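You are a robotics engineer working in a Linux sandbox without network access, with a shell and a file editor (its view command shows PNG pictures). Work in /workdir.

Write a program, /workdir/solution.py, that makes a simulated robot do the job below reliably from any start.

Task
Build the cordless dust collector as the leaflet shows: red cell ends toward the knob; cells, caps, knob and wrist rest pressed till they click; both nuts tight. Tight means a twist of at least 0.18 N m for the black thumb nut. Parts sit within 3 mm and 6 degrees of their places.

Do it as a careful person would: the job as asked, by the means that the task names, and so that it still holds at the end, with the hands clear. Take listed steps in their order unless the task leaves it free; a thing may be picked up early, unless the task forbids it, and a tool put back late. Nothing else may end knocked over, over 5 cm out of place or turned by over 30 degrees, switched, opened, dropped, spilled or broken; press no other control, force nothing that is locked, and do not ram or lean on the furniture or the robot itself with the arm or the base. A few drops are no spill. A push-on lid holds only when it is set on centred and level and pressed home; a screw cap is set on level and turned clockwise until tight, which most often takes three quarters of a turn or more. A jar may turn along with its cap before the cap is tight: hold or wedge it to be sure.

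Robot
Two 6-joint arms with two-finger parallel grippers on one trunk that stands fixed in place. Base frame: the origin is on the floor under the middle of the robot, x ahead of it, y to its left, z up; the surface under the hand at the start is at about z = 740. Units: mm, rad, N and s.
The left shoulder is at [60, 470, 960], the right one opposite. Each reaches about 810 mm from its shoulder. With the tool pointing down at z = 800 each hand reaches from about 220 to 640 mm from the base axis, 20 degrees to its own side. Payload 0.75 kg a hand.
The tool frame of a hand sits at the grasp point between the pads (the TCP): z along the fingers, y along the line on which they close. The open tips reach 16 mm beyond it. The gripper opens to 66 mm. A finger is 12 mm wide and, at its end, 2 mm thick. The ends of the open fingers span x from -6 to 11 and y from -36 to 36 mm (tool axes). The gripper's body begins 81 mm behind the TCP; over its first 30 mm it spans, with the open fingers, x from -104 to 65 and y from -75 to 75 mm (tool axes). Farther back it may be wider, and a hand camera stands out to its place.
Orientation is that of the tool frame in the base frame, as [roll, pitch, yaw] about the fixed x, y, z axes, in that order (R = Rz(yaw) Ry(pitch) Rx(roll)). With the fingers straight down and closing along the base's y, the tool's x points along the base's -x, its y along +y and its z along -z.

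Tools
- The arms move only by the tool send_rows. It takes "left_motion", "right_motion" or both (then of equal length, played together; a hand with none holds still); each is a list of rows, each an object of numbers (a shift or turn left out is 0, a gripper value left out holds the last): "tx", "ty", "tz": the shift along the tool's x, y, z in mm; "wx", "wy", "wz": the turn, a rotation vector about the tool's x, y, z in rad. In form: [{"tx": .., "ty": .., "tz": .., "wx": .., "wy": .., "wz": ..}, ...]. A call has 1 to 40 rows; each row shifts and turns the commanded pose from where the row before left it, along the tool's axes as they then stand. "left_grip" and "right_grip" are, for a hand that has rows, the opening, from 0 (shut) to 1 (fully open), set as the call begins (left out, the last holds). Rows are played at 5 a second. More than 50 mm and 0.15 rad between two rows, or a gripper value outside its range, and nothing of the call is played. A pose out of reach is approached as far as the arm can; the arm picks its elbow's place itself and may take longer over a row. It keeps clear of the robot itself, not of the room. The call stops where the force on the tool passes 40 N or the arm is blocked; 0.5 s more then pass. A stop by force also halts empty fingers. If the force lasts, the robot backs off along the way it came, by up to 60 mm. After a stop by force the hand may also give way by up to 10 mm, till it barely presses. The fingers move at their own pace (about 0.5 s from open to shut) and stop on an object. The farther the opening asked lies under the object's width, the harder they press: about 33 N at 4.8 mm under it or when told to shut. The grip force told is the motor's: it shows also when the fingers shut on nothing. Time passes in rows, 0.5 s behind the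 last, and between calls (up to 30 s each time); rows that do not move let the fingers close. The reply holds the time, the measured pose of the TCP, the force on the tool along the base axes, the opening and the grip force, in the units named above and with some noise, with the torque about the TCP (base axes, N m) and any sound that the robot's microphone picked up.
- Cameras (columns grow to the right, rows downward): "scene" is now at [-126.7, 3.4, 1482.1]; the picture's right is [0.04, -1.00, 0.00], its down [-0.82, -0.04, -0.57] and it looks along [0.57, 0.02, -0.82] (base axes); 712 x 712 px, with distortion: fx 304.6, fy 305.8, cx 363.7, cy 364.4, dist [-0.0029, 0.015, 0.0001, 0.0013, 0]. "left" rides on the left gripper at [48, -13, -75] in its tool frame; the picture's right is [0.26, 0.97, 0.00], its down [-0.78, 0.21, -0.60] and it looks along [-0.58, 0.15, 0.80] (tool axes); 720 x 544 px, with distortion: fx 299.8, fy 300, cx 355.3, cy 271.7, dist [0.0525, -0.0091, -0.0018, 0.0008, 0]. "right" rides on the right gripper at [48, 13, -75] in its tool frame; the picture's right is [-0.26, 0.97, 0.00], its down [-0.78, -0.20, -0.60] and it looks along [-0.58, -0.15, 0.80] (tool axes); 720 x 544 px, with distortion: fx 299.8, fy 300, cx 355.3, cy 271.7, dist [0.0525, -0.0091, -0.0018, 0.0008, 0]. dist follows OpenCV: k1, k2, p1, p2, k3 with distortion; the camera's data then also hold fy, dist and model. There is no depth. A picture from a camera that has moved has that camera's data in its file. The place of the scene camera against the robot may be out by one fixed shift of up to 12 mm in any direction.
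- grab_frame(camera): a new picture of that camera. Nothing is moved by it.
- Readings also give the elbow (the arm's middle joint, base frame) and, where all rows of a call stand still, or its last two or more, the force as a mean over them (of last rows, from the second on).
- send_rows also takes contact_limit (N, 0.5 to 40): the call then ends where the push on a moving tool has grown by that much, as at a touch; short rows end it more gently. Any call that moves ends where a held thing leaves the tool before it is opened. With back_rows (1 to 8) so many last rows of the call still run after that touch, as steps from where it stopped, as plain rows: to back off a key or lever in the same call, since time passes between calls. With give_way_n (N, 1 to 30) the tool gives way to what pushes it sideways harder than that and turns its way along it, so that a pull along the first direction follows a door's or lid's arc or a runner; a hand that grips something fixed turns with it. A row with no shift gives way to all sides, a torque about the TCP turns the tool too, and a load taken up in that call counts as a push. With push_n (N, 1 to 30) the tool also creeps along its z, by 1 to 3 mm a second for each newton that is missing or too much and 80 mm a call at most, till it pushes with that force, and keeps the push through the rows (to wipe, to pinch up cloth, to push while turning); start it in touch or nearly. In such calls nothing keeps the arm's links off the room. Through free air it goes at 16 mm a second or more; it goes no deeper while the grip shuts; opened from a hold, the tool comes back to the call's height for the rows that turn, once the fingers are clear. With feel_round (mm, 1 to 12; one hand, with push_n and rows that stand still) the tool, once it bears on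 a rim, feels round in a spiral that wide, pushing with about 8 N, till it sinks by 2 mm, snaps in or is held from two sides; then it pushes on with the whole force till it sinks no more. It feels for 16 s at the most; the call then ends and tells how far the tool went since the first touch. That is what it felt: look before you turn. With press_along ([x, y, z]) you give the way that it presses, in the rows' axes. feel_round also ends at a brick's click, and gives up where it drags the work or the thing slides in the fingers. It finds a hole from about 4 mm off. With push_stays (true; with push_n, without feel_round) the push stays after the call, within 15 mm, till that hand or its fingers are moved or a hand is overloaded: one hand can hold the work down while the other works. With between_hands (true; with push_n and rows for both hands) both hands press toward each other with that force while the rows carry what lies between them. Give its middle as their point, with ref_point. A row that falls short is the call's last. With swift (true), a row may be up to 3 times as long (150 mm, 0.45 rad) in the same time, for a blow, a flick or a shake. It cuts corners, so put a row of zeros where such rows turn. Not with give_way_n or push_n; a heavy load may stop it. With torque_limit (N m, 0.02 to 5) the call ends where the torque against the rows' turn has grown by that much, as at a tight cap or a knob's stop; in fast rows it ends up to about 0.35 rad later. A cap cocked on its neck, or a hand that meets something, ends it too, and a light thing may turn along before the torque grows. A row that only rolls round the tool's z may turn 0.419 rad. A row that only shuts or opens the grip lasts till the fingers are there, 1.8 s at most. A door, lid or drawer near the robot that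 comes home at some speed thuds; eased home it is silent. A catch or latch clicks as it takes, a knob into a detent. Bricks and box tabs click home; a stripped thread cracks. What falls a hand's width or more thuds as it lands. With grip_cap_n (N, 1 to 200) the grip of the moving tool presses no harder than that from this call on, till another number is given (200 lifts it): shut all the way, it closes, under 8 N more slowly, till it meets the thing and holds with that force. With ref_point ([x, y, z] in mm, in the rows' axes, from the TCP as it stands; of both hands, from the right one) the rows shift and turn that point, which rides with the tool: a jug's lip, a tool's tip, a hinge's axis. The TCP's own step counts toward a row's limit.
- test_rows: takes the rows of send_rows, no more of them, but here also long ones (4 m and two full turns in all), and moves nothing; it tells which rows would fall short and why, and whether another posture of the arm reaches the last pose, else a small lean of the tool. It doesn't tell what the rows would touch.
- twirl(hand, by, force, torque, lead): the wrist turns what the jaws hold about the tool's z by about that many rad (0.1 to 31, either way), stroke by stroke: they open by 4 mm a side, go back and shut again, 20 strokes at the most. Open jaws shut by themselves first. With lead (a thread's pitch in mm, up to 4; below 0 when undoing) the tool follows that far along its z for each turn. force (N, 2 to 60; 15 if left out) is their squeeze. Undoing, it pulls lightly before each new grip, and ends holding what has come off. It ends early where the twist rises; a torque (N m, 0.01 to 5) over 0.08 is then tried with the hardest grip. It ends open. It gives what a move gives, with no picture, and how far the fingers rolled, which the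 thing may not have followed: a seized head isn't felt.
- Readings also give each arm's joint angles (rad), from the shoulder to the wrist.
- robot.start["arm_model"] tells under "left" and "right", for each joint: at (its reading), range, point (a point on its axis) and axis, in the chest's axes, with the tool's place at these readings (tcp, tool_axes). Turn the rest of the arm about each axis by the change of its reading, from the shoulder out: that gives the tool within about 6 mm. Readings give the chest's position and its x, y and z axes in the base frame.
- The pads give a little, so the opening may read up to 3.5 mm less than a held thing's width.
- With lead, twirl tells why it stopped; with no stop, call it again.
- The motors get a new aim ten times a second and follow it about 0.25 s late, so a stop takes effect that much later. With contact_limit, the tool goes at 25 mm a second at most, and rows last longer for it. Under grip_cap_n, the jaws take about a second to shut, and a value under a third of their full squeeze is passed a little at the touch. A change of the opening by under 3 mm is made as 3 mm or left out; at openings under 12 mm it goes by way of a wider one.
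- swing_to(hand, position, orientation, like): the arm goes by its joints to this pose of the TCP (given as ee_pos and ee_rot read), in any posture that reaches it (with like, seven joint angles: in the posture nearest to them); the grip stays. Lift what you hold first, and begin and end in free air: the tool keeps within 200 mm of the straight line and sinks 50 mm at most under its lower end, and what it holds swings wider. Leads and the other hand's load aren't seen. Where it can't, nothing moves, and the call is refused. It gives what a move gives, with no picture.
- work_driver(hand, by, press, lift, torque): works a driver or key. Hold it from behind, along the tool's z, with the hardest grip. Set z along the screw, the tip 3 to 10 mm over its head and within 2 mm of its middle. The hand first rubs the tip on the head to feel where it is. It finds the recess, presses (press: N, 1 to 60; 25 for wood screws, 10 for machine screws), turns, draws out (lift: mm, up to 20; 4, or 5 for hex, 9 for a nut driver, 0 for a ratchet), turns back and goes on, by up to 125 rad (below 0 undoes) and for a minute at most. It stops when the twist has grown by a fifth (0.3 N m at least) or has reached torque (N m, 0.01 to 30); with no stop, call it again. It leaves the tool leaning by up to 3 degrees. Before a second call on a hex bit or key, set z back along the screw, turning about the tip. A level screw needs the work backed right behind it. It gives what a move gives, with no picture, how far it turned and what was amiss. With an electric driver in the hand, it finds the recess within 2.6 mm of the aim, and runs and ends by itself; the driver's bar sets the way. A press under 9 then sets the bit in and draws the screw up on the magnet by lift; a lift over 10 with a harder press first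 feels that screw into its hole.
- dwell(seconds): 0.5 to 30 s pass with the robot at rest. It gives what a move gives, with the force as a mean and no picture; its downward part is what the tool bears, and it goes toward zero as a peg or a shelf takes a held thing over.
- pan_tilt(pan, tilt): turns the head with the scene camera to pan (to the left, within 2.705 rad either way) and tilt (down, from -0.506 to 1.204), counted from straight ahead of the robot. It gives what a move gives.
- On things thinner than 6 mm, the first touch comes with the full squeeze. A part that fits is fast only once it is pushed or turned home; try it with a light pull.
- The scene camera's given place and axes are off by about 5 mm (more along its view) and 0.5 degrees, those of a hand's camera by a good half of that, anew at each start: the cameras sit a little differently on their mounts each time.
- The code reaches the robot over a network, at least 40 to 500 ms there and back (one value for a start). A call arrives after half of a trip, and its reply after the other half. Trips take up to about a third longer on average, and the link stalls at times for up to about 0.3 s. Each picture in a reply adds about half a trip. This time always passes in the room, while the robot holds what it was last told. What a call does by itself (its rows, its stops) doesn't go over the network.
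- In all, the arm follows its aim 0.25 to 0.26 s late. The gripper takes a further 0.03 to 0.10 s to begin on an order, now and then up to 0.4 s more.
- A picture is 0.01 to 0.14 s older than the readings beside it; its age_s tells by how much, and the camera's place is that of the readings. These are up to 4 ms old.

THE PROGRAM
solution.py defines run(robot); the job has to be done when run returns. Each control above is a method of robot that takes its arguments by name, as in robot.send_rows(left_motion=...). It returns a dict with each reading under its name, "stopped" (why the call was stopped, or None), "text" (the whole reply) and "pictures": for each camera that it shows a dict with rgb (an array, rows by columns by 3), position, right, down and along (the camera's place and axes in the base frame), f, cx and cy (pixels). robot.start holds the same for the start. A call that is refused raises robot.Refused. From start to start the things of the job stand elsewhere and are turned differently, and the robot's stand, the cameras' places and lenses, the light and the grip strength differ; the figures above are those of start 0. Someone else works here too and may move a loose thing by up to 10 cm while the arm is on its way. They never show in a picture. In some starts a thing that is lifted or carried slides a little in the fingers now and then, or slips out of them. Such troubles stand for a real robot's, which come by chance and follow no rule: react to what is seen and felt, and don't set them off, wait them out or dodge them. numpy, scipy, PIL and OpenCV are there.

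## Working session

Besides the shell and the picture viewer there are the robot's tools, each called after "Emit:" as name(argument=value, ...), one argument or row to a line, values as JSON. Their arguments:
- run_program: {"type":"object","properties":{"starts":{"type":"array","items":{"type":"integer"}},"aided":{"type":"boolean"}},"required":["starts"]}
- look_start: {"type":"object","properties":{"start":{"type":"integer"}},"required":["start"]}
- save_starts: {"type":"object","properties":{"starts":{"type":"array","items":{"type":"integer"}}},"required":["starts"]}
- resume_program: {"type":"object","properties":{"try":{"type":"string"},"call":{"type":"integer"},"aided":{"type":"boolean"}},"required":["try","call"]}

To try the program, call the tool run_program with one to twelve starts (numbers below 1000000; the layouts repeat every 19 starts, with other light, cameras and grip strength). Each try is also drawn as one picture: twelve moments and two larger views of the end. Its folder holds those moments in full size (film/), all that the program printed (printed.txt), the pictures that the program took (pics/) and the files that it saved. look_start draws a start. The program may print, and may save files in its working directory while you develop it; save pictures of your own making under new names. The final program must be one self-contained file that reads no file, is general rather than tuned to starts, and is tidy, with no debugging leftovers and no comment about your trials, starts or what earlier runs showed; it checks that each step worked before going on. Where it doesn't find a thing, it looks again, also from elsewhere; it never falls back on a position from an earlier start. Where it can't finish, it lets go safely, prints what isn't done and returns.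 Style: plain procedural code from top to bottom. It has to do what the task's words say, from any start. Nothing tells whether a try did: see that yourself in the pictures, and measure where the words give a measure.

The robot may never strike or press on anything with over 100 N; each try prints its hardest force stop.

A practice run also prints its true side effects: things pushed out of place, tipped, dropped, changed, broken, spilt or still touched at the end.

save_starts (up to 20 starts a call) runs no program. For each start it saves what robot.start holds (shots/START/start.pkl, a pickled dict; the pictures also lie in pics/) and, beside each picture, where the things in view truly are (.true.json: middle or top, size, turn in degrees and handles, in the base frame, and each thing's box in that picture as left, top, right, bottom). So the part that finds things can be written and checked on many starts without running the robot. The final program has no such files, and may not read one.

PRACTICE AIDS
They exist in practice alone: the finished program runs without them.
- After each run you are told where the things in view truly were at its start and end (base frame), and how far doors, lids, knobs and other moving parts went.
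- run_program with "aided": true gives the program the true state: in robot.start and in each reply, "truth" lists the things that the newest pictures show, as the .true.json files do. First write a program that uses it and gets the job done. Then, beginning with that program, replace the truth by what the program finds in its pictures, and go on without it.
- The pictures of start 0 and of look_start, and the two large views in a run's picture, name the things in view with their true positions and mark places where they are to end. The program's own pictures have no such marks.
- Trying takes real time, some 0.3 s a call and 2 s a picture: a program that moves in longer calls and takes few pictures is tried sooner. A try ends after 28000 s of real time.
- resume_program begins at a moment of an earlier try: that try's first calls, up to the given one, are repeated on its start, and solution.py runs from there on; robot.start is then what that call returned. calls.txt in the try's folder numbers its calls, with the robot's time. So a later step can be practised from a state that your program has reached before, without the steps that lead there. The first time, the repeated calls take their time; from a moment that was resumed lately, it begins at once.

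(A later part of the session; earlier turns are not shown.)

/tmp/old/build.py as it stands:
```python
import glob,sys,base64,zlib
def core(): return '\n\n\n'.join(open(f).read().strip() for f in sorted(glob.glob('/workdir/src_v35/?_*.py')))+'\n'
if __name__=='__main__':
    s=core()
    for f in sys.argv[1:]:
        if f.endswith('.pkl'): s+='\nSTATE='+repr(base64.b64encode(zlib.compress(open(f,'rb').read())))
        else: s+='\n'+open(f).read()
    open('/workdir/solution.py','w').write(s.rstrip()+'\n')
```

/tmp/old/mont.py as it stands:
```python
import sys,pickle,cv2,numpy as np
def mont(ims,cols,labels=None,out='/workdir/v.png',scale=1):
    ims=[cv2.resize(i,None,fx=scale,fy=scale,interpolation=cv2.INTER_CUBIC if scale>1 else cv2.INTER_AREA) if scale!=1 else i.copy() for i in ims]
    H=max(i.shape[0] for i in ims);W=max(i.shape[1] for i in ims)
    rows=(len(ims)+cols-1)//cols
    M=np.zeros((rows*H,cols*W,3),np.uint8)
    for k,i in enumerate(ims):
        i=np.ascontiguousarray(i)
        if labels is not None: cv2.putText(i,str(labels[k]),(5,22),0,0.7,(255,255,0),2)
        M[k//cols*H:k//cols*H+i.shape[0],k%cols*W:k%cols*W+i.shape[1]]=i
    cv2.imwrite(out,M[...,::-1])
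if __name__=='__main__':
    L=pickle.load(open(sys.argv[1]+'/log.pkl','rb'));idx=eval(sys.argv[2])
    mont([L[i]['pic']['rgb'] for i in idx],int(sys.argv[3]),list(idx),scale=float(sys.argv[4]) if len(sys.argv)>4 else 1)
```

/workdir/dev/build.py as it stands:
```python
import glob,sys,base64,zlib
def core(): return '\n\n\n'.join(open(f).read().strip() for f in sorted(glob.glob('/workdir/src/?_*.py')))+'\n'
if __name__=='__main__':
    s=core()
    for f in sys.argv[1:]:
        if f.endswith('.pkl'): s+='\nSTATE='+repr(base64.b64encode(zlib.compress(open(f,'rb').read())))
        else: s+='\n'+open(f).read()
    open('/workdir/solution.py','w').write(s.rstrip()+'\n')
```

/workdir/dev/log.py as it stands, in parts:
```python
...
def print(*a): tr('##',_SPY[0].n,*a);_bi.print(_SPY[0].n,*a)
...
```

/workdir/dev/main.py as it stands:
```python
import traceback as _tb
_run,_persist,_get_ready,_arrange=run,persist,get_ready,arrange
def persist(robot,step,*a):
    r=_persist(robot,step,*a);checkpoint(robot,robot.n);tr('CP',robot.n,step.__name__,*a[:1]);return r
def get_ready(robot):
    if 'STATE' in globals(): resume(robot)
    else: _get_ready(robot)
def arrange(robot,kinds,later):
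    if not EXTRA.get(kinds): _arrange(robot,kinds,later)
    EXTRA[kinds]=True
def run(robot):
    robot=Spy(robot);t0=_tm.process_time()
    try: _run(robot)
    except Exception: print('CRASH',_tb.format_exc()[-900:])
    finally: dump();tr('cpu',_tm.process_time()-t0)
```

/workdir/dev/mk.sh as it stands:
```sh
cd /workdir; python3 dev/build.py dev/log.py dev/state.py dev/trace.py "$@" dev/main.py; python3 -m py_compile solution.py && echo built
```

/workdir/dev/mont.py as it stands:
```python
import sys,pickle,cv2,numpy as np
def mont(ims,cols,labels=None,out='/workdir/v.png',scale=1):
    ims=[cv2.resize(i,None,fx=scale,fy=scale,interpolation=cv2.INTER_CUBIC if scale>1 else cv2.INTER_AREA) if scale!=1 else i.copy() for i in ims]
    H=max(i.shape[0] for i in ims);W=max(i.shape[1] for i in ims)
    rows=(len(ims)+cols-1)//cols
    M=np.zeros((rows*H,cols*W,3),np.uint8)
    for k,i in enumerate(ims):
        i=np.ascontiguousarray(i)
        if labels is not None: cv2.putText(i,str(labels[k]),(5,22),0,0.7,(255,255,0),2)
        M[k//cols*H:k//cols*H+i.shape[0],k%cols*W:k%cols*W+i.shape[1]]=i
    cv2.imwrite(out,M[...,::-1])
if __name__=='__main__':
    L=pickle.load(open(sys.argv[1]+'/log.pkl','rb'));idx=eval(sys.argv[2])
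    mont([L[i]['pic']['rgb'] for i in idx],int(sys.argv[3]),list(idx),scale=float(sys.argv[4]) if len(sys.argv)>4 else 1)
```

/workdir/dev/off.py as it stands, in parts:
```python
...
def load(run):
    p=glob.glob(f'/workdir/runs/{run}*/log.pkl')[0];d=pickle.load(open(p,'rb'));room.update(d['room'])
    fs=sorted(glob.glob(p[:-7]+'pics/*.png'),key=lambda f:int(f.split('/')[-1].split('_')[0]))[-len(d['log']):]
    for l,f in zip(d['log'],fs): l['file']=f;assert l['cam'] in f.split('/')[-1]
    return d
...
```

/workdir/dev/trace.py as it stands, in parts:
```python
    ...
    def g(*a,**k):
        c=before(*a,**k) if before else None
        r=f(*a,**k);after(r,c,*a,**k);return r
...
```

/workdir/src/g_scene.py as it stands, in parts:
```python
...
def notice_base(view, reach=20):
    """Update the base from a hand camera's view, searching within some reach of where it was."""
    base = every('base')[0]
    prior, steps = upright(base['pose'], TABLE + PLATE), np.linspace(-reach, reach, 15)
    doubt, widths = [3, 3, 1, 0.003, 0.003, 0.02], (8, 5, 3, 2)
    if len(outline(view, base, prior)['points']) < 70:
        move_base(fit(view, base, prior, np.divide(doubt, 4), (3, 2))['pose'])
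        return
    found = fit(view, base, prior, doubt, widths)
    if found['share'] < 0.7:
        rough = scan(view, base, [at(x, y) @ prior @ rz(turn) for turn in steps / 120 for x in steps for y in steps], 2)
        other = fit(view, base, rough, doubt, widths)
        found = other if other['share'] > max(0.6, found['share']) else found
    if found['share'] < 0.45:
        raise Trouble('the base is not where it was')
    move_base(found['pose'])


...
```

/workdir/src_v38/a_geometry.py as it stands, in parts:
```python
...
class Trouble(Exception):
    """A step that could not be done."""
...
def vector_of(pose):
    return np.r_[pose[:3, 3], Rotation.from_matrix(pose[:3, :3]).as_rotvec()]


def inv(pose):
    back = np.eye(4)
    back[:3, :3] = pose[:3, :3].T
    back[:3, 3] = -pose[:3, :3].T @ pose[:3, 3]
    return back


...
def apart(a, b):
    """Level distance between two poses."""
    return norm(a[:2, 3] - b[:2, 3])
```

View /workdir/v.png

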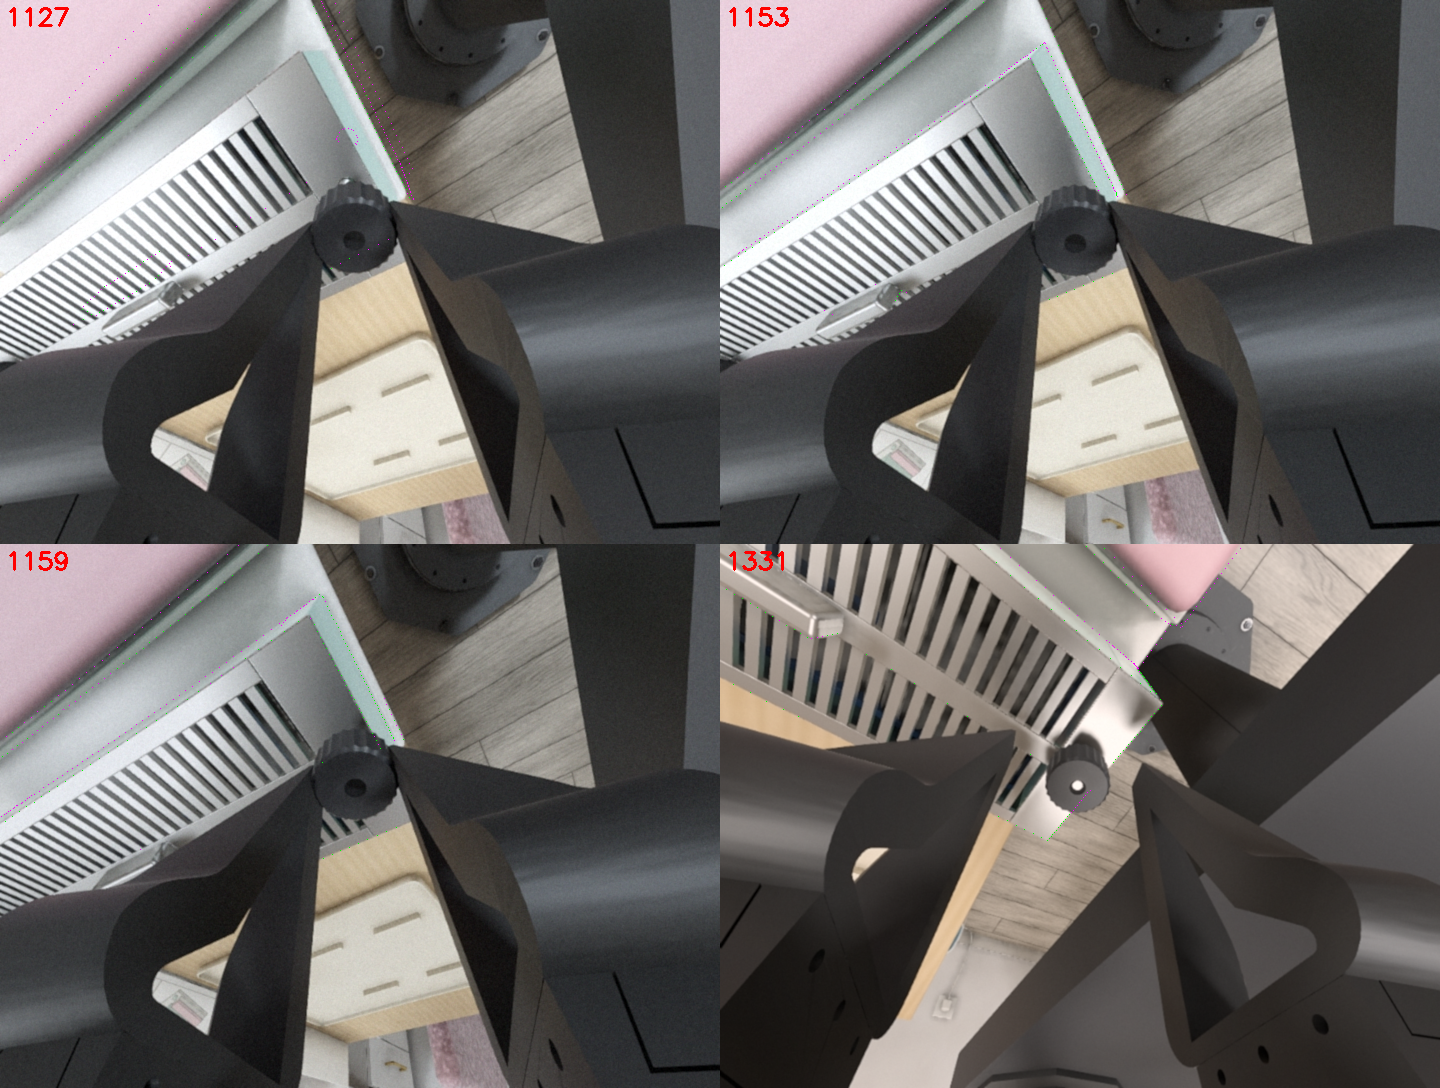

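```bash
cd /workdir/dev; cat off.py | head -60; cat > t70.py <<'E'
from off import *
import glob
rows=[]
for run in sorted(glob.glob('/workdir/runs/03[589]_*')):
    try: d=load(run.split('/')[-1])
    except Exception as e: continue
    for l in d['log']:
        F=[f for f in l['fits'] if f['kind']=='base']
        if F and l['n']>45 and l['cam']!='scene':
            f=F[0];mv=vector_of(inv(f['prior'])@f['pose'])
            if f['share']<.56 and f['count']>0: print(run[-11:],l['n'],[(round(g['share'],2),int(g['count']),round(apart(g['pose'],f['prior']),1)) for g in F][:3],len([t for t in l['things'] if t['kind']=='base'][0].get('parts',[])))
E
python3 t70.py
```

```text
import sys,pickle,time,json,glob;sys.path.insert(0,'/workdir/dev')
import build
from mont import mont
exec(compile(build.core(),'core','exec'))
np.set_printoptions(suppress=True,linewidth=170,precision=2)
def newarms():
    for h in HANDS: arms[h]=dict(offset=np.zeros(6),shift=np.zeros(3),mount=MOUNT[h],trim=np.zeros(6))
def overlay(view,thing,pose,sc=1,mask=True,im=None):
    e=outline(view,thing,pose,gap=3)
    if im is None:
        im=cv2.resize(view['rgb'],None,fx=sc,fy=sc,interpolation=cv2.INTER_CUBIC)
        if mask:
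            c,_=cv2.findContours(cv2.resize(view['mask'],None,fx=sc,fy=sc),cv2.RETR_LIST,cv2.CHAIN_APPROX_NONE);cv2.drawContours(im,c,-1,(255,255,0),1)
    if len(e['spots']):
        o,c=find_edges(view,e,2)
        for u,k in zip(e['spots'],c&(abs(o)<1.2)): cv2.circle(im,tuple(np.round((u+.5)*sc-.5).astype(int)),1 if sc>1 else 0,(0,255,0) if k else (255,0,255),-1)
    return im
def load(run):
    p=glob.glob(f'/workdir/runs/{run}*/log.pkl')[0];d=pickle.load(open(p,'rb'));room.update(d['room'])
    fs=sorted(glob.glob(p[:-7]+'pics/*.png'),key=lambda f:int(f.split('/')[-1].split('_')[0]))[-len(d['log']):]
    for l,f in zip(d['log'],fs): l['file']=f;assert l['cam'] in f.split('/')[-1]
    return d
def look_at(d,n): return [l for l in d['log'] if l['n']<=n][-1]
def restore(l):
    v=dict(l['view']);v['rgb']=np.ascontiguousarray(cv2.imread(l['file'])[...,::-1]);v['smooth']=cv2.GaussianBlur(v['rgb'].astype(np.float32),(0,0),0.6)
    arms.clear();arms.update(pickle.loads(pickle.dumps(l['arms'])));things[:]=pickle.loads(pickle.dumps(l['things']));room['misses']=l['misses'];remerge()
    v['mask']=finger_mask(v,arms[v['hand']]['mount'],arms[v['hand']]['opening']) if v['hand'] else np.zeros(v['rgb'].shape[:2],np.uint8)
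    for a in arms.values():
        if a['holding'] is not None: a['holding']=min(every(a['holding']['kind']),key=lambda t:apart(t['pose'],a['holding']['pose']))
    return v
def remerge():
    SHAPES['base']=base_shape()
    if not every('base'): return
    for k,s in every('base')[0].pop('parts',[]): build_in(dict(kind=k),s)
035_start40 851 [(np.float64(0.33), 57, np.float64(4.0)), (np.float64(0.57), 118, np.float64(6.0))] 15
035_start41 415 [(np.float64(0.5), 19, np.float64(0.6))] 13
035_start41 424 [(np.float64(0.55), 21, np.float64(0.6))] 13
035_start41 441 [(np.float64(0.18), 7, np.float64(0.2))] 13
035_start41 449 [(np.float64(0.3), 16, np.float64(0.2))] 13
035_start41 457 [(np.float64(0.24), 9, np.float64(0.2))] 13
035_start41 470 [(np.float64(0.24), 9, np.float64(0.6))] 13
035_start41 478 [(np.float64(0.37), 22, np.float64(0.5))] 13
035_start41 486 [(np.float64(0.35), 13, np.float64(0.4))] 13
035_start41 492 [(np.float64(0.45), 29, np.float64(0.2))] 13
035_start41 500 [(np.float64(0.41), 16, np.float64(0.4))] 13
035_start41 508 [(np.float64(0.29), 15, np.float64(0.7))] 13
035_start41 516 [(np.float64(0.34), 13, np.float64(0.5))] 13
035_start41 552 [(np.float64(0.45), 17, np.float64(0.6))] 13
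035_start41 554 [(np.float64(0.22), 8, np.float64(0.1))] 13
035_start41 566 [(np.float64(0.29), 11, np.float64(0.1))] 13
035_start41 572 [(np.float64(0.43), 30, np.float64(0.6))] 13
035_start41 580 [(np.float64(0.43), 16, np.float64(0.2))] 13
035_start41 593 [(np.float64(0.34), 13, np.float64(0.2))] 13
035_start41 606 [(np.float64(0.37), 14, np.float64(0.2))] 13
035_start41 614 [(np.float64(0.33), 12, np.float64(0.4))] 13
035_start41 622 [(np.float64(0.34), 13, np.float64(0.2))] 13
035_start41 635 [(np.float64(0.26), 10, np.float64(0.1))] 13
035_start41 643 [(np.float64(0.34), 16, np.float64(0.2))] 13
035_start41 651 [(np.float64(0.32), 12, np.float64(0.1))] 13
035_start41 657 [(np.float64(0.37), 22, np.float64(0.2))] 13
035_start41 688 [(np.float64(0.37), 14, np.float64(0.1))] 13
035_start41 690 [(np.float64(0.42), 16, np.float64(0.3))] 13
035_start41 700 [(np.float64(0.35), 13, np.float64(0.1))] 13
035_start41 707 [(np.float64(0.38), 22, np.float64(0.3))] 13
035_start41 715 [(np.float64(0.3), 11, np.float64(0.2))] 13
035_start41 720 [(np.float64(0.35), 16, np.float64(0.5))] 13
035_start41 728 [(np.float64(0.29), 11, np.float64(0.3))] 13
035_start41 736 [(np.float64(0.26), 10, np.float64(0.1))] 13
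035_start41 753 [(np.float64(0.03), 1, np.float64(0.1))] 13
035_start41 766 [(np.float64(0.02), 1, np.float64(0.4))] 13
035_start41 810 [(np.float64(0.51), 20, np.float64(0.3))] 13
035_start41 812 [(np.float64(0.49), 18, np.float64(0.2))] 13
035_start41 824 [(np.float64(0.5), 18, np.float64(0.0))] 13
035_start41 837 [(np.float64(0.47), 18, np.float64(0.4))] 13
035_start41 849 [(np.float64(0.5), 19, np.float64(0.2))] 13
035_start41 862 [(np.float64(0.53), 20, np.float64(0.5))] 13
035_start41 874 [(np.float64(0.5), 19, np.float64(0.1))] 13
035_start41 887 [(np.float64(0.18), 7, np.float64(0.3))] 13
035_start41 900 [(np.float64(0.5), 19, np.float64(0.2))] 13
035_start41 934 [(np.float64(0.5), 19, np.float64(0.7))] 13
035_start41 936 [(np.float64(0.47), 18, np.float64(0.9))] 13
035_start41 948 [(np.float64(0.51), 19, np.float64(0.6))] 13
035_start41 961 [(np.float64(0.29), 11, np.float64(0.2))] 13
035_start41 974 [(np.float64(0.05), 2, np.float64(0.3))] 13
035_start41 987 [(np.float64(0.18), 7, np.float64(0.0))] 13
035_start41 998 [(np.float64(0.51), 19, np.float64(0.6))] 13
035_start41 1011 [(np.float64(0.5), 19, np.float64(0.0))] 13
035_start41 1024 [(np.float64(0.42), 16, np.float64(0.3))] 13
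035_start41 1056 [(np.float64(0.5), 19, np.float64(0.6))] 13
035_start41 1058 [(np.float64(0.49), 18, np.float64(0.5))] 13
035_start41 1070 [(np.float64(0.5), 19, np.float64(0.2))] 13
035_start41 1083 [(np.float64(0.49), 18, np.float64(0.5))] 13
035_start41 1096 [(np.float64(0.51), 19, np.float64(0.3))] 13
035_start41 1120 [(np.float64(0.29), 11, np.float64(0.1))] 13
035_start41 1131 [(np.float64(0.53), 20, np.float64(0.0))] 13
035_start41 1144 [(np.float64(0.39), 15, np.float64(0.4))] 13
035_start41 1177 [(np.float64(0.51), 19, np.float64(0.0))] 13
035_start41 1179 [(np.float64(0.49), 18, np.float64(0.0))] 13
035_start41 1191 [(np.float64(0.49), 18, np.float64(0.5))] 13
035_start41 1203 [(np.float64(0.51), 19, np.float64(0.3))] 13
035_start41 1215 [(np.float64(0.49), 19, np.float64(0.3))] 13
035_start41 1228 [(np.float64(0.39), 15, np.float64(0.3))] 13
035_start41 1241 [(np.float64(0.15), 6, np.float64(0.1))] 13
035_start41 1254 [(np.float64(0.29), 6, np.float64(1.2))] 13
035_start41 1298 [(np.float64(0.46), 17, np.float64(0.9))] 13
035_start41 1300 [(np.float64(0.49), 18, np.float64(0.5))] 13
035_start41 1307 [(np.float64(0.49), 18, np.float64(0.1))] 13
035_start41 1310 [(np.float64(0.37), 22, np.float64(0.1))] 13
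035_start41 1323 [(np.float64(0.51), 19, np.float64(0.0))] 13
035_start41 1336 [(np.float64(0.51), 19, np.float64(0.2))] 13
035_start41 1347 [(np.float64(0.5), 19, np.float64(0.8))] 13
035_start41 1360 [(np.float64(0.5), 19, np.float64(0.6))] 13
035_start41 1370 [(np.float64(0.53), 20, np.float64(0.1))] 13
035_start41 1380 [(np.float64(0.05), 2, np.float64(0.1))] 13
035_start43 387 [(np.float64(0.29), 24, np.float64(1.0)), (np.float64(0.76), 67, np.float64(4.1))] 10
035_start44 100 [(np.float64(0.55), 144, np.float64(0.8)), (np.float64(0.9), 230, np.float64(2.4))] 1
035_start44 686 [(np.float64(0.5), 19, np.float64(0.9))] 13
035_start44 688 [(np.float64(0.51), 20, np.float64(0.9))] 13
035_start45 443 [(np.float64(0.25), 16, np.float64(0.5))] 14
035_start45 453 [(np.float64(0.29), 28, np.float64(2.5)), (np.float64(0.92), 77, np.float64(8.1))] 14
035_start45 566 [(np.float64(0.55), 106, np.float64(0.7)), (np.float64(0.55), 106, np.float64(0.7))] 15
035_start47 371 [(np.float64(0.3), 124, np.float64(1.5)), (np.float64(0.86), 347, np.float64(5.1))] 11
035_start47 413 [(np.float64(0.21), 17, np.float64(0.7))] 12
035_start47 549 [(np.float64(0.4), 57, np.float64(1.6)), (np.float64(0.37), 45, np.float64(21.5))] 14
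035_start47 603 [(np.float64(0.43), 75, np.float64(1.3)), (np.float64(0.58), 101, np.float64(3.1))] 14
035_start48 473 [(np.float64(0.55), 24, np.float64(0.4))] 13
035_start50 326 [(np.float64(0.47), 139, np.float64(3.6)), (np.float64(0.72), 211, np.float64(5.7))] 11
035_start50 408 [(np.float64(0.54), 22, np.float64(0.1))] 13
035_start50 465 [(np.float64(0.55), 195, np.float64(1.2)), (np.float64(0.55), 195, np.float64(1.2))] 14
035_start50 488 [(np.float64(0.53), 188, np.float64(1.1)), (np.float64(0.53), 187, np.float64(1.1))] 14
035_start51 636 [(np.float64(0.55), 112, np.float64(1.5)), (np.float64(0.58), 122, np.float64(2.4))] 15
035_start51 738 [(np.float64(0.45), 130, np.float64(0.6)), (np.float64(0.74), 209, np.float64(2.7))] 15
035_start55 122 [(np.float64(0.47), 190, np.float64(2.9)), (np.float64(0.85), 337, np.float64(4.4))] 2
035_start55 333 [(np.float64(0.15), 18, np.float64(1.9)), (np.float64(0.93), 114, np.float64(7.8))] 10
035_start55 361 [(np.float64(0.13), 15, np.float64(1.2)), (np.float64(0.92), 108, np.float64(10.6))] 10
035_start55 409 [(np.float64(0.17), 20, np.float64(2.2)), (np.float64(0.91), 104, np.float64(8.8))] 10
038_start41 403 [(np.float64(0.47), 18, np.float64(0.6))] 13
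038_start43 241 [(np.float64(0.55), 116, np.float64(1.0)), (np.float64(0.55), 116, np.float64(1.0))] 7
038_start43 423 [(np.float64(0.55), 98, np.float64(0.8)), (np.float64(0.74), 124, np.float64(5.0))] 14
038_start43 739 [(np.float64(0.53), 59, np.float64(0.8)), (np.float64(0.53), 59, np.float64(0.8))] 15
038_start43 762 [(np.float64(0.53), 59, np.float64(0.5)), (np.float64(0.27), 19, np.float64(7.9))] 15
038_start43 773 [(np.float64(0.56), 58, np.float64(0.1)), (np.float64(0.56), 58, np.float64(0.1))] 15
038_start45 456 [(np.float64(0.04), 11, np.float64(1.6)), (np.float64(0.06), 17, np.float64(24.4))] 8
038_start45 470 [(np.float64(0.05), 22, np.float64(2.6)), (np.float64(0.24), 86, np.float64(32.4))] 8
038_start45 526 [(np.float64(0.32), 90, np.float64(0.8)), (np.float64(0.5), 140, np.float64(1.4))] 8
038_start45 540 [(np.float64(0.02), 11, np.float64(2.2)), (np.float64(0.03), 11, np.float64(24.9))] 8
038_start45 544 [(np.float64(0.07), 32, np.float64(1.7)), (np.float64(0.09), 42, np.float64(19.5))] 8
038_start45 548 [(np.float64(0.08), 34, np.float64(1.6)), (np.float64(0.09), 38, np.float64(20.1))] 8
038_start45 552 [(np.float64(0.21), 96, np.float64(1.1)), (np.float64(0.19), 82, np.float64(6.8))] 8
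038_start45 556 [(np.float64(0.22), 97, np.float64(1.2)), (np.float64(0.22), 97, np.float64(1.2))] 8
038_start45 560 [(np.float64(0.21), 91, np.float64(1.7)), (np.float64(0.2), 83, np.float64(5.6))] 8
038_start45 564 [(np.float64(0.24), 100, np.float64(1.5)), (np.float64(0.24), 100, np.float64(1.5))] 8
038_start45 568 [(np.float64(0.24), 105, np.float64(1.3)), (np.float64(0.19), 79, np.float64(2.4))] 8
038_start45 572 [(np.float64(0.21), 92, np.float64(1.3)), (np.float64(0.19), 78, np.float64(2.7))] 8
038_start45 576 [(np.float64(0.19), 83, np.float64(1.6)), (np.float64(0.13), 55, np.float64(4.3))] 8
038_start45 580 [(np.float64(0.22), 95, np.float64(1.2)), (np.float64(0.19), 81, np.float64(3.4))] 8
038_start45 584 [(np.float64(0.2), 92, np.float64(1.0)), (np.float64(0.2), 86, np.float64(2.7))] 8
038_start45 588 [(np.float64(0.22), 93, np.float64(1.2)), (np.float64(0.22), 93, np.float64(2.2))] 8
038_start45 592 [(np.float64(0.21), 91, np.float64(1.1)), (np.float64(0.21), 91, np.float64(1.1))] 8
038_start45 596 [(np.float64(0.23), 95, np.float64(1.7)), (np.float64(0.23), 95, np.float64(1.7))] 8
038_start45 600 [(np.float64(0.23), 99, np.float64(1.5)), (np.float64(0.23), 99, np.float64(1.5))] 8
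038_start45 604 [(np.float64(0.22), 93, np.float64(1.6)), (np.float64(0.13), 53, np.float64(1.2))] 8
038_start45 608 [(np.float64(0.22), 96, np.float64(1.8)), (np.float64(0.15), 56, np.float64(26.3))] 8
038_start46 54 [(np.float64(0.15), 38, np.float64(3.1)), (np.float64(0.82), 205, np.float64(7.3))] 0
038_start49 82 [(np.float64(0.4), 125, np.float64(0.8)), (np.float64(0.81), 277, np.float64(2.7))] 1
038_start49 622 [(np.float64(0.3), 100, np.float64(1.0)), (np.float64(0.75), 241, np.float64(3.0))] 8
038_start49 891 [(np.float64(0.11), 52, np.float64(1.5)), (np.float64(0.85), 403, np.float64(24.5))] 8
038_start49 930 [(np.float64(0.29), 61, np.float64(1.9)), (np.float64(0.81), 168, np.float64(4.2))] 9
038_start49 1283 [(np.float64(0.15), 21, np.float64(0.7)), (np.float64(0.81), 125, np.float64(9.6))] 16
038_start55 404 [(np.float64(0.54), 20, np.float64(0.2))] 13
038_start55 424 [(np.float64(0.32), 22, np.float64(0.0))] 13
039_start50 1127 [(np.float64(0.31), 63, np.float64(1.8)), (np.float64(0.45), 110, np.float64(21.0))] 15
039_start50 1153 [(np.float64(0.51), 135, np.float64(0.0)), (np.float64(0.42), 112, np.float64(2.0))] 15
039_start50 1159 [(np.float64(0.47), 112, np.float64(0.7)), (np.float64(0.39), 91, np.float64(2.0))] 15
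039_start50 1162 [(np.float64(0.44), 117, np.float64(0.8)), (np.float64(0.38), 100, np.float64(2.8))] 15
039_start50 1189 [(np.float64(0.52), 145, np.float64(0.4)), (np.float64(0.41), 113, np.float64(2.0))] 15
039_start50 1196 [(np.float64(0.51), 122, np.float64(0.9)), (np.float64(0.42), 98, np.float64(1.8))] 15
039_start50 1199 [(np.float64(0.39), 98, np.float64(0.6)), (np.float64(0.39), 98, np.float64(0.6))] 15
039_start50 1228 [(np.float64(0.53), 140, np.float64(0.2)), (np.float64(0.42), 114, np.float64(1.7))] 15
039_start50 1331 [(np.float64(0.28), 26, np.float64(1.4)), (np.float64(0.52), 78, np.float64(9.7))] 15
039_start50 1336 [(np.float64(0.3), 95, np.float64(4.3)), (np.float64(0.75), 214, np.float64(9.5))] 15
```

```bash
cd /workdir; sed -i "s/    if found\['share'\] < 0.45:\n        raise Trouble('the base/XX/" src/g_scene.py; python3 - <<'E'
p='src/g_scene.py';s=open(p).read()
a="    if found['share'] < 0.45:\n        raise Trouble('the base is not where it was')"
assert a in s
open(p,'w').write(s.replace(a,a.replace('0.45','0.37')))
E
bash dev/mk.sh; cp -r src src_v40
```

```text
built
```

Emit:
run_program(
  starts=[57,61,71,72,73,75,58,59,63,66],
)

```text
start 57: the program ran to its end; ended at 1900 s after 1043 calls; force stops 0; side effects: none; picture: runs/040_start57/film.png
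truly, at the start (base frame, mm): collector base middle [431.0, 62.0, 793.0], turned -88.0 degrees; fan rotor middle [539.0, -160.0, 753.0], turned -90.0 degrees; fan rotor middle [538.0, -248.0, 753.0], turned -90.0 degrees; fan rotor middle [538.0, -336.0, 753.0], turned -90.0 degrees; fan housing middle [543.0, 372.0, 780.0], turned -88.0 degrees; pleated filter middle [431.0, 368.0, 764.0], turned -88.0 degrees; collector grille middle [323.0, 365.0, 760.0], turned -88.0 degrees; rotor cap middle [464.0, -140.0, 751.0], turned -90.0 degrees; rotor cap middle [464.0, -183.0, 751.0], turned -90.0 degrees; rotor cap middle [463.0, -227.0, 751.0], turned -90.0 degrees; battery cell middle [392.0, -160.0, 757.0], turned -90.0 degrees; battery cell middle [392.0, -248.0, 757.0], turned -90.0 degrees; battery cell middle [459.0, -413.0, 749.0], turned 8.0 degrees; black thumb nut middle [366.0, -366.0, 751.0], turned -24.0 degrees; black thumb nut middle [463.0, -313.0, 751.0], turned -90.0 degrees; wrist rest middle [303.0, -247.0, 767.0], turned -90.0 degrees
truly, at the end (base frame, mm): collector base middle [347.0, 80.0, 793.0], turned -73.0 degrees; fan housing middle [380.0, 108.0, 796.0], turned -73.0 degrees; pleated filter middle [379.0, 108.0, 818.0], turned -73.0 degrees; collector grille middle [379.0, 108.0, 840.0], turned -73.0 degrees; black thumb nut middle [423.0, 15.0, 848.0], turned -27.0 degrees; black thumb nut middle [346.0, 216.0, 842.0], turned -70.0 degrees; wrist rest middle [290.0, 81.0, 783.0], turned -73.0 degrees; speed knob middle [332.0, -57.0, 771.0], turned -76.0 degrees; beige collector part tray middle [429.0, 382.0, 746.0], turned -90.0 degrees
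584 Trying again: the nut is not in the fingers as it should be.
610 Trying again: the fingers did not get down beside the nut.
622 Trying again: the fingers did not get down beside the nut.
637 Trying again: the fingers did not get down beside the nut.
685 Trying again: the nut does not show on its stud.
693 Trying again: the nut does not show on its stud.
699 Trying again: the nut is not where it was.
768 Trying again: the nut is not where it was.
836 Trying again: the nut is not where it was.
904 Trying again: the nut is not where it was.
972 Trying again: the nut is not where it was.
1040 Trying again: the nut is not where it was.
1040 Gave up: the nut is not where it was. Not fitted: nut.

start 61: the program ran to its end; ended at 1371 s after 878 calls; force stops 0; side effects: none; picture: runs/040_start61/film.png
truly, at the start (base frame, mm): collector base middle [464.0, -9.0, 793.0], turned -169.0 degrees; fan rotor middle [616.0, -185.0, 749.0], turned 61.0 degrees; fan rotor middle [696.0, -333.0, 749.0], turned -77.0 degrees; fan rotor middle [597.0, -447.0, 753.0], turned -90.0 degrees; fan housing middle [592.0, 260.0, 780.0], turned -90.0 degrees; pleated filter middle [480.0, 260.0, 764.0], turned -90.0 degrees; collector grille middle [372.0, 260.0, 760.0], turned -90.0 degrees; rotor cap middle [522.0, -252.0, 751.0], turned -90.0 degrees; rotor cap middle [522.0, -295.0, 751.0], turned -90.0 degrees; rotor cap middle [522.0, -338.0, 751.0], turned -90.0 degrees; battery cell middle [450.0, -272.0, 757.0], turned -90.0 degrees; battery cell middle [450.0, -360.0, 757.0], turned -90.0 degrees; battery cell middle [450.0, -448.0, 757.0], turned -90.0 degrees; black thumb nut middle [522.0, -382.0, 751.0], turned -90.0 degrees; black thumb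 nut middle [491.0, -518.0, 747.0], turned 147.0 degrees; wrist rest middle [362.0, -360.0, 767.0], turned -90.0 degrees
truly, at the end (base frame, mm): collector base middle [428.0, -12.0, 793.0], turned 171.0 degrees; fan housing middle [440.0, -55.0, 796.0], turned 171.0 degrees; pleated filter middle [439.0, -55.0, 818.0], turned 171.0 degrees; collector grille middle [439.0, -55.0, 840.0], turned 171.0 degrees; black thumb nut middle [551.0, -72.0, 842.0], turned -92.0 degrees; black thumb nut middle [328.0, -37.0, 842.0], turned -112.0 degrees; wrist rest middle [454.0, 38.0, 783.0], turned 171.0 degrees; speed knob middle [312.0, 60.0, 771.0], turned 7.0 degrees; blue collector part tray middle [481.0, -360.0, 749.0], turned -90.0 degrees
875 The dust collector is built.

start 71: the program ran to its end; ended at 1372 s after 704 calls; force stops 0; side effects: none; picture: runs/040_start71/film.png
truly, at the start (base frame, mm): collector base middle [413.0, 42.0, 793.0], turned -91.0 degrees; fan rotor middle [648.0, -200.0, 749.0], turned -95.0 degrees; fan rotor middle [547.0, -259.0, 753.0], turned -90.0 degrees; fan rotor middle [547.0, -347.0, 753.0], turned -90.0 degrees; fan housing middle [550.0, 354.0, 780.0], turned -90.0 degrees; pleated filter middle [438.0, 355.0, 764.0], turned -90.0 degrees; collector grille middle [330.0, 355.0, 760.0], turned -90.0 degrees; rotor cap middle [472.0, -152.0, 751.0], turned -90.0 degrees; rotor cap middle [472.0, -195.0, 751.0], turned -90.0 degrees; rotor cap middle [472.0, -238.0, 751.0], turned -90.0 degrees; battery cell middle [400.0, -172.0, 757.0], turned -90.0 degrees; battery cell middle [400.0, -260.0, 757.0], turned -90.0 degrees; battery cell middle [400.0, -348.0, 757.0], turned -90.0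 degrees; black thumb nut middle [472.0, -282.0, 751.0], turned -90.0 degrees; black thumb nut middle [483.0, -312.0, 751.0], turned -173.0 degrees; wrist rest middle [312.0, -260.0, 767.0], turned -90.0 degrees
truly, at the end (base frame, mm): collector base middle [332.0, 30.0, 793.0], turned -84.0 degrees; fan housing middle [370.0, 52.0, 796.0], turned -84.0 degrees; pleated filter middle [371.0, 51.0, 818.0], turned -84.0 degrees; collector grille middle [369.0, 53.0, 840.0], turned -84.0 degrees; black thumb nut middle [382.0, -59.0, 842.0], turned -84.0 degrees; black thumb nut middle [357.0, 164.0, 842.0], turned -91.0 degrees; wrist rest middle [276.0, 42.0, 783.0], turned -84.0 degrees; speed knob middle [292.0, -101.0, 771.0], turned 26.0 degrees; beige collector part tray middle [438.0, 355.0, 746.0], turned -90.0 degrees
701 The dust collector is built.

start 72: the program ran to its end; ended at 1342 s after 704 calls; force stops 0; side effects: none; picture: runs/040_start72/film.png
truly, at the start (base frame, mm): collector base middle [435.0, -57.0, 793.0], turned -90.0 degrees; fan rotor middle [542.0, -266.0, 753.0], turned -89.0 degrees; fan rotor middle [543.0, -354.0, 753.0], turned -89.0 degrees; fan rotor middle [544.0, -442.0, 753.0], turned -89.0 degrees; fan housing middle [535.0, 278.0, 780.0], turned -85.0 degrees; pleated filter middle [424.0, 269.0, 764.0], turned -85.0 degrees; collector grille middle [316.0, 260.0, 760.0], turned -85.0 degrees; rotor cap middle [467.0, -247.0, 751.0], turned -89.0 degrees; rotor cap middle [467.0, -290.0, 751.0], turned -89.0 degrees; rotor cap middle [468.0, -333.0, 751.0], turned -89.0 degrees; battery cell middle [395.0, -268.0, 757.0], turned -89.0 degrees; battery cell middle [396.0,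 -356.0, 757.0], turned -89.0 degrees; battery cell middle [397.0, -444.0, 757.0], turned -89.0 degrees; black thumb nut middle [468.0, -377.0, 751.0], turned -89.0 degrees; black thumb nut middle [468.0, -420.0, 751.0], turned -89.0 degrees; wrist rest middle [308.0, -356.0, 767.0], turned -89.0 degrees
truly, at the end (base frame, mm): collector base middle [332.0, -47.0, 793.0], turned -77.0 degrees; fan housing middle [367.0, -21.0, 796.0], turned -78.0 degrees; pleated filter middle [368.0, -21.0, 818.0], turned -78.0 degrees; collector grille middle [367.0, -21.0, 840.0], turned -78.0 degrees; black thumb nut middle [343.0, 89.0, 842.0], turned -123.0 degrees; black thumb nut middle [392.0, -131.0, 842.0], turned -64.0 degrees; wrist rest middle [275.0, -42.0, 783.0], turned -77.0 degrees; speed knob middle [307.0, -182.0, 771.0], turned 94.0 degrees; blue collector part tray middle [428.0, -356.0, 749.0], turned -90.0 degrees
247 Trying again: the cell slipped out.
701 The dust collector is built.

start 73: the program ran to its end; ended at 1273 s after 681 calls; force stops 0; side effects: none; picture: runs/040_start73/film.png
truly, at the start (base frame, mm): collector base middle [443.0, -7.0, 793.0], turned -93.0 degrees; fan rotor middle [547.0, -221.0, 753.0], turned -90.0 degrees; fan rotor middle [547.0, -309.0, 753.0], turned -90.0 degrees; fan rotor middle [547.0, -397.0, 753.0], turned -90.0 degrees; fan housing middle [535.0, 299.0, 780.0], turned -94.0 degrees; pleated filter middle [416.0, 286.0, 764.0], turned -91.0 degrees; collector grille middle [316.0, 313.0, 760.0], turned -94.0 degrees; rotor cap middle [472.0, -202.0, 751.0], turned -90.0 degrees; rotor cap middle [472.0, -245.0, 751.0], turned -90.0 degrees; rotor cap middle [472.0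, -288.0, 751.0], turned -90.0 degrees; battery cell middle [400.0, -222.0, 757.0], turned -90.0 degrees; battery cell middle [400.0, -310.0, 757.0], turned -90.0 degrees; battery cell middle [400.0, -398.0, 757.0], turned -90.0 degrees; black thumb nut middle [472.0, -332.0, 751.0], turned -90.0 degrees; black thumb nut middle [442.0, -381.0, 751.0], turned 5.0 degrees; wrist rest middle [312.0, -310.0, 767.0], turned -90.0 degrees
truly, at the end (base frame, mm): collector base middle [344.0, 2.0, 793.0], turned -86.0 degrees; fan housing middle [383.0, 22.0, 796.0], turned -86.0 degrees; pleated filter middle [383.0, 23.0, 818.0], turned -86.0 degrees; collector grille middle [382.0, 23.0, 840.0], turned -86.0 degrees; black thumb nut middle [375.0, 135.0, 842.0], turned -24.0 degrees; black thumb nut middle [391.0, -89.0, 842.0], turned 10.0 degrees; wrist rest middle [289.0, 16.0, 783.0], turned -86.0 degrees; speed knob middle [299.0, -127.0, 771.0], turned 170.0 degrees; blue collector part tray middle [430.0, -310.0, 749.0], turned -90.0 degrees; beige collector part tray middle [423.0, 306.0, 746.0], turned -94.0 degrees
678 The dust collector is built.

start 75: the program ran to its end; ended at 1244 s after 726 calls; force stops 0; side effects: none; picture: runs/040_start75/film.png
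truly, at the start (base frame, mm): collector base middle [455.0, -8.0, 793.0], turned 90.0 degrees; fan rotor middle [652.0, -143.0, 749.0], turned -111.0 degrees; fan rotor middle [697.0, -294.0, 749.0], turned -171.0 degrees; fan rotor middle [597.0, -397.0, 753.0], turned -90.0 degrees; fan housing middle [596.0, 312.0, 780.0], turned -89.0 degrees; pleated filter middle [484.0, 309.0, 764.0], turned -89.0 degrees; collector grille middle [376.0, 307.0, 760.0], turned -89.0 degrees; rotor cap middle [522.0, -202.0, 751.0], turned -90.0 degrees; rotor cap middle [522.0, -245.0, 751.0], turned -90.0 degrees; rotor cap middle [522.0, -288.0, 751.0], turned -90.0 degrees; battery cell middle [450.0, -222.0, 757.0], turned -90.0 degrees; battery cell middle [450.0, -310.0, 757.0], turned -90.0 degrees; battery cell middle [450.0, -398.0, 757.0], turned -90.0 degrees; black thumb nut middle [575.0, -465.0, 747.0], turned -104.0 degrees; black thumb nut middle [490.0, -347.0, 751.0], turned -10.0 degrees; wrist rest middle [362.0, -310.0, 767.0], turned -90.0 degrees
truly, at the end (base frame, mm): collector base middle [380.0, -13.0, 793.0], turned 84.0 degrees; fan housing middle [339.0, -27.0, 796.0], turned -96.0 degrees; pleated filter middle [339.0, -26.0, 818.0], turned -96.0 degrees; collector grille middle [338.0, -27.0, 840.0], turned -96.0 degrees; black thumb nut middle [327.0, -139.0, 842.0], turned -16.0 degrees; black thumb nut middle [349.0, 85.0, 842.0], turned 22.0 degrees; wrist rest middle [432.0, -36.0, 783.0], turned -96.0 degrees; speed knob middle [446.0, 107.0, 771.0], turned -41.0 degrees
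723 The dust collector is built.

start 58: the program ran to its end; ended at 1256 s after 780 calls; force stops 0; side effects: none; picture: runs/040_start58/film.png
truly, at the start (base frame, mm): collector base middle [473.0, 14.0, 793.0], turned -6.0 degrees; fan rotor middle [599.0, -219.0, 753.0], turned -91.0 degrees; fan rotor middle [598.0, -307.0, 753.0], turned -91.0 degrees; fan rotor middle [597.0, -395.0, 753.0], turned -91.0 degrees; fan housing middle [588.0, 303.0, 780.0], turned -87.0 degrees; pleated filter middle [476.0, 298.0, 764.0], turned -87.0 degrees; collector grille middle [368.0, 293.0, 760.0], turned -87.0 degrees; rotor cap middle [524.0, -198.0, 751.0], turned -91.0 degrees; rotor cap middle [524.0, -242.0, 751.0], turned -91.0 degrees; rotor cap middle [523.0, -285.0, 751.0], turned -91.0 degrees; battery cell middle [452.0, -218.0, 757.0], turned -91.0 degrees; battery cell middle [451.0, -306.0, 757.0], turned -91.0 degrees; battery cell middle [450.0, -394.0, 757.0], turned -91.0 degrees; black thumb nut middle [501.0, -421.0, 751.0], turned -60.0 degrees; black thumb nut middle [534.0, -361.0, 751.0], turned -133.0 degrees; wrist rest middle [363.0, -305.0, 767.0], turned -91.0 degrees
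truly, at the end (base frame, mm): collector base middle [439.0, 38.0, 793.0], turned 18.0 degrees; fan housing middle [411.0, 71.0, 796.0], turned -162.0 degrees; pleated filter middle [411.0, 72.0, 818.0], turned 18.0 degrees; collector grille middle [411.0, 71.0, 840.0], turned 18.0 degrees; black thumb nut middle [303.0, 36.0, 842.0], turned -70.0 degrees; black thumb nut middle [517.0, 105.0, 842.0], turned -87.0 degrees; wrist rest middle [439.0, -19.0, 783.0], turned -162.0 degrees; speed knob middle [576.0, 25.0, 771.0], turned -68.0 degrees
777 The dust collector is built.

start 59: the program ran to its end; ended at 1479 s after 874 calls; force stops 0; side effects: none; picture: runs/040_start59/film.png
truly, at the start (base frame, mm): collector base middle [425.0, 92.0, 793.0], turned -174.0 degrees; fan rotor middle [515.0, -86.0, 749.0], turned 49.0 degrees; fan rotor middle [547.0, -259.0, 753.0], turned -90.0 degrees; fan rotor middle [547.0, -347.0, 753.0], turned -90.0 degrees; fan housing middle [536.0, 366.0, 780.0], turned -87.0 degrees; pleated filter middle [424.0, 361.0, 764.0], turned -87.0 degrees; collector grille middle [316.0, 356.0, 760.0], turned -87.0 degrees; rotor cap middle [472.0, -152.0, 751.0], turned -90.0 degrees; rotor cap middle [472.0, -195.0, 751.0], turned -90.0 degrees; rotor cap middle [472.0, -238.0, 751.0], turned -90.0 degrees; battery cell middle [400.0, -172.0, 757.0], turned -90.0 degrees; battery cell middle [401.0, -260.0, 757.0], turned -90.0 degrees; battery cell middle [401.0, -348.0, 757.0], turned -90.0 degrees; black thumb nut middle [472.0, -281.0, 751.0], turned -90.0 degrees; black thumb nut middle [472.0, -325.0, 751.0], turned -90.0 degrees; wrist rest middle [312.0, -260.0, 767.0], turned -90.0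 degrees
truly, at the end (base frame, mm): collector base middle [388.0, 73.0, 793.0], turned -152.0 degrees; fan housing middle [422.0, 46.0, 796.0], turned 28.0 degrees; pleated filter middle [422.0, 46.0, 818.0], turned 28.0 degrees; collector grille middle [423.0, 46.0, 840.0], turned 29.0 degrees; black thumb nut middle [522.0, 100.0, 842.0], turned -90.0 degrees; black thumb nut middle [324.0, -7.0, 842.0], turned -76.0 degrees; wrist rest middle [378.0, 129.0, 783.0], turned 28.0 degrees; speed knob middle [252.0, 61.0, 771.0], turned -3.0 degrees; beige collector part tray middle [424.0, 361.0, 746.0], turned -87.0 degrees
871 The dust collector is built.

start 63: the program ran to its end; ended at 1464 s after 859 calls; force stops 0; side effects: none; picture: runs/040_start63/film.png
truly, at the start (base frame, mm): collector base middle [488.0, 145.0, 793.0], turned -86.0 degrees; fan rotor middle [694.0, -142.0, 749.0], turned -98.0 degrees; fan rotor middle [597.0, -159.0, 753.0], turned -90.0 degrees; fan rotor middle [597.0, -247.0, 753.0], turned -90.0 degrees; fan housing middle [593.0, 449.0, 780.0], turned -92.0 degrees; pleated filter middle [481.0, 453.0, 764.0], turned -92.0 degrees; collector grille middle [373.0, 457.0, 760.0], turned -92.0 degrees; rotor cap middle [522.0, -52.0, 751.0], turned -90.0 degrees; rotor cap middle [522.0, -95.0, 751.0], turned -90.0 degrees; rotor cap middle [522.0, -138.0, 751.0], turned -90.0 degrees; battery cell middle [450.0, -72.0, 757.0], turned -90.0 degrees; battery cell middle [450.0, -160.0, 757.0], turned -90.0 degrees; battery cell middle [451.0, -248.0, 757.0], turned -90.0 degrees; black thumb nut middle [522.0, -181.0, 751.0], turned -90.0 degrees; black thumb nut middle [522.0, -225.0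, 751.0], turned -90.0 degrees; wrist rest middle [362.0, -160.0, 767.0], turned -90.0 degrees
truly, at the end (base frame, mm): collector base middle [370.0, 137.0, 793.0], turned -91.0 degrees; fan housing middle [411.0, 153.0, 796.0], turned 89.0 degrees; pleated filter middle [412.0, 153.0, 818.0], turned 89.0 degrees; collector grille middle [411.0, 154.0, 840.0], turned 89.0 degrees; black thumb nut middle [413.0, 266.0, 842.0], turned -74.0 degrees; black thumb nut middle [408.0, 41.0, 842.0], turned -76.0 degrees; wrist rest middle [317.0, 156.0, 783.0], turned 89.0 degrees; speed knob middle [313.0, 12.0, 771.0], turned -113.0 degrees; beige collector part tray middle [481.0, 453.0, 746.0], turned -92.0 degrees
532 Trying again: the grille slipped out.
856 The dust collector is built.

start 66: the program ran to its end; ended at 1709 s after 941 calls; force stops 0; side effects: none; picture: runs/040_start66/film.png
truly, at the start (base frame, mm): collector base middle [460.0, 1.0, 793.0], turned -175.0 degrees; fan rotor middle [691.0, -335.0, 749.0], turned 86.0 degrees; fan rotor middle [587.0, -296.0, 753.0], turned -88.0 degrees; fan rotor middle [590.0, -384.0, 753.0], turned -88.0 degrees; fan housing middle [591.0, 286.0, 780.0], turned -96.0 degrees; pleated filter middle [479.0, 298.0, 764.0], turned -96.0 degrees; collector grille middle [372.0, 310.0, 760.0], turned -96.0 degrees; rotor cap middle [509.0, -191.0, 751.0], turned -88.0 degrees; rotor cap middle [510.0, -234.0, 751.0], turned -88.0 degrees; rotor cap middle [511.0, -277.0, 751.0], turned -88.0 degrees; battery cell middle [438.0, -213.0, 757.0], turned -88.0 degrees; battery cell middle [440.0, -301.0, 757.0], turned -88.0 degrees; battery cell middle [443.0, -389.0, 757.0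], turned -88.0 degrees; black thumb nut middle [513.0, -321.0, 751.0], turned -88.0 degrees; black thumb nut middle [514.0, -364.0, 751.0], turned -88.0 degrees; wrist rest middle [352.0, -304.0, 767.0], turned -88.0 degrees
truly, at the end (base frame, mm): collector base middle [433.0, 18.0, 793.0], turned 154.0 degrees; fan housing middle [432.0, -26.0, 796.0], turned 154.0 degrees; pleated filter middle [432.0, -26.0, 818.0], turned -26.0 degrees; collector grille middle [431.0, -26.0, 840.0], turned -26.0 degrees; black thumb nut middle [331.0, 23.0, 842.0], turned -70.0 degrees; black thumb nut middle [533.0, -75.0, 842.0], turned -144.0 degrees; wrist rest middle [473.0, 59.0, 783.0], turned 154.0 degrees; speed knob middle [344.0, 122.0, 771.0], turned -158.0 degrees
938 The dust collector is built.
```

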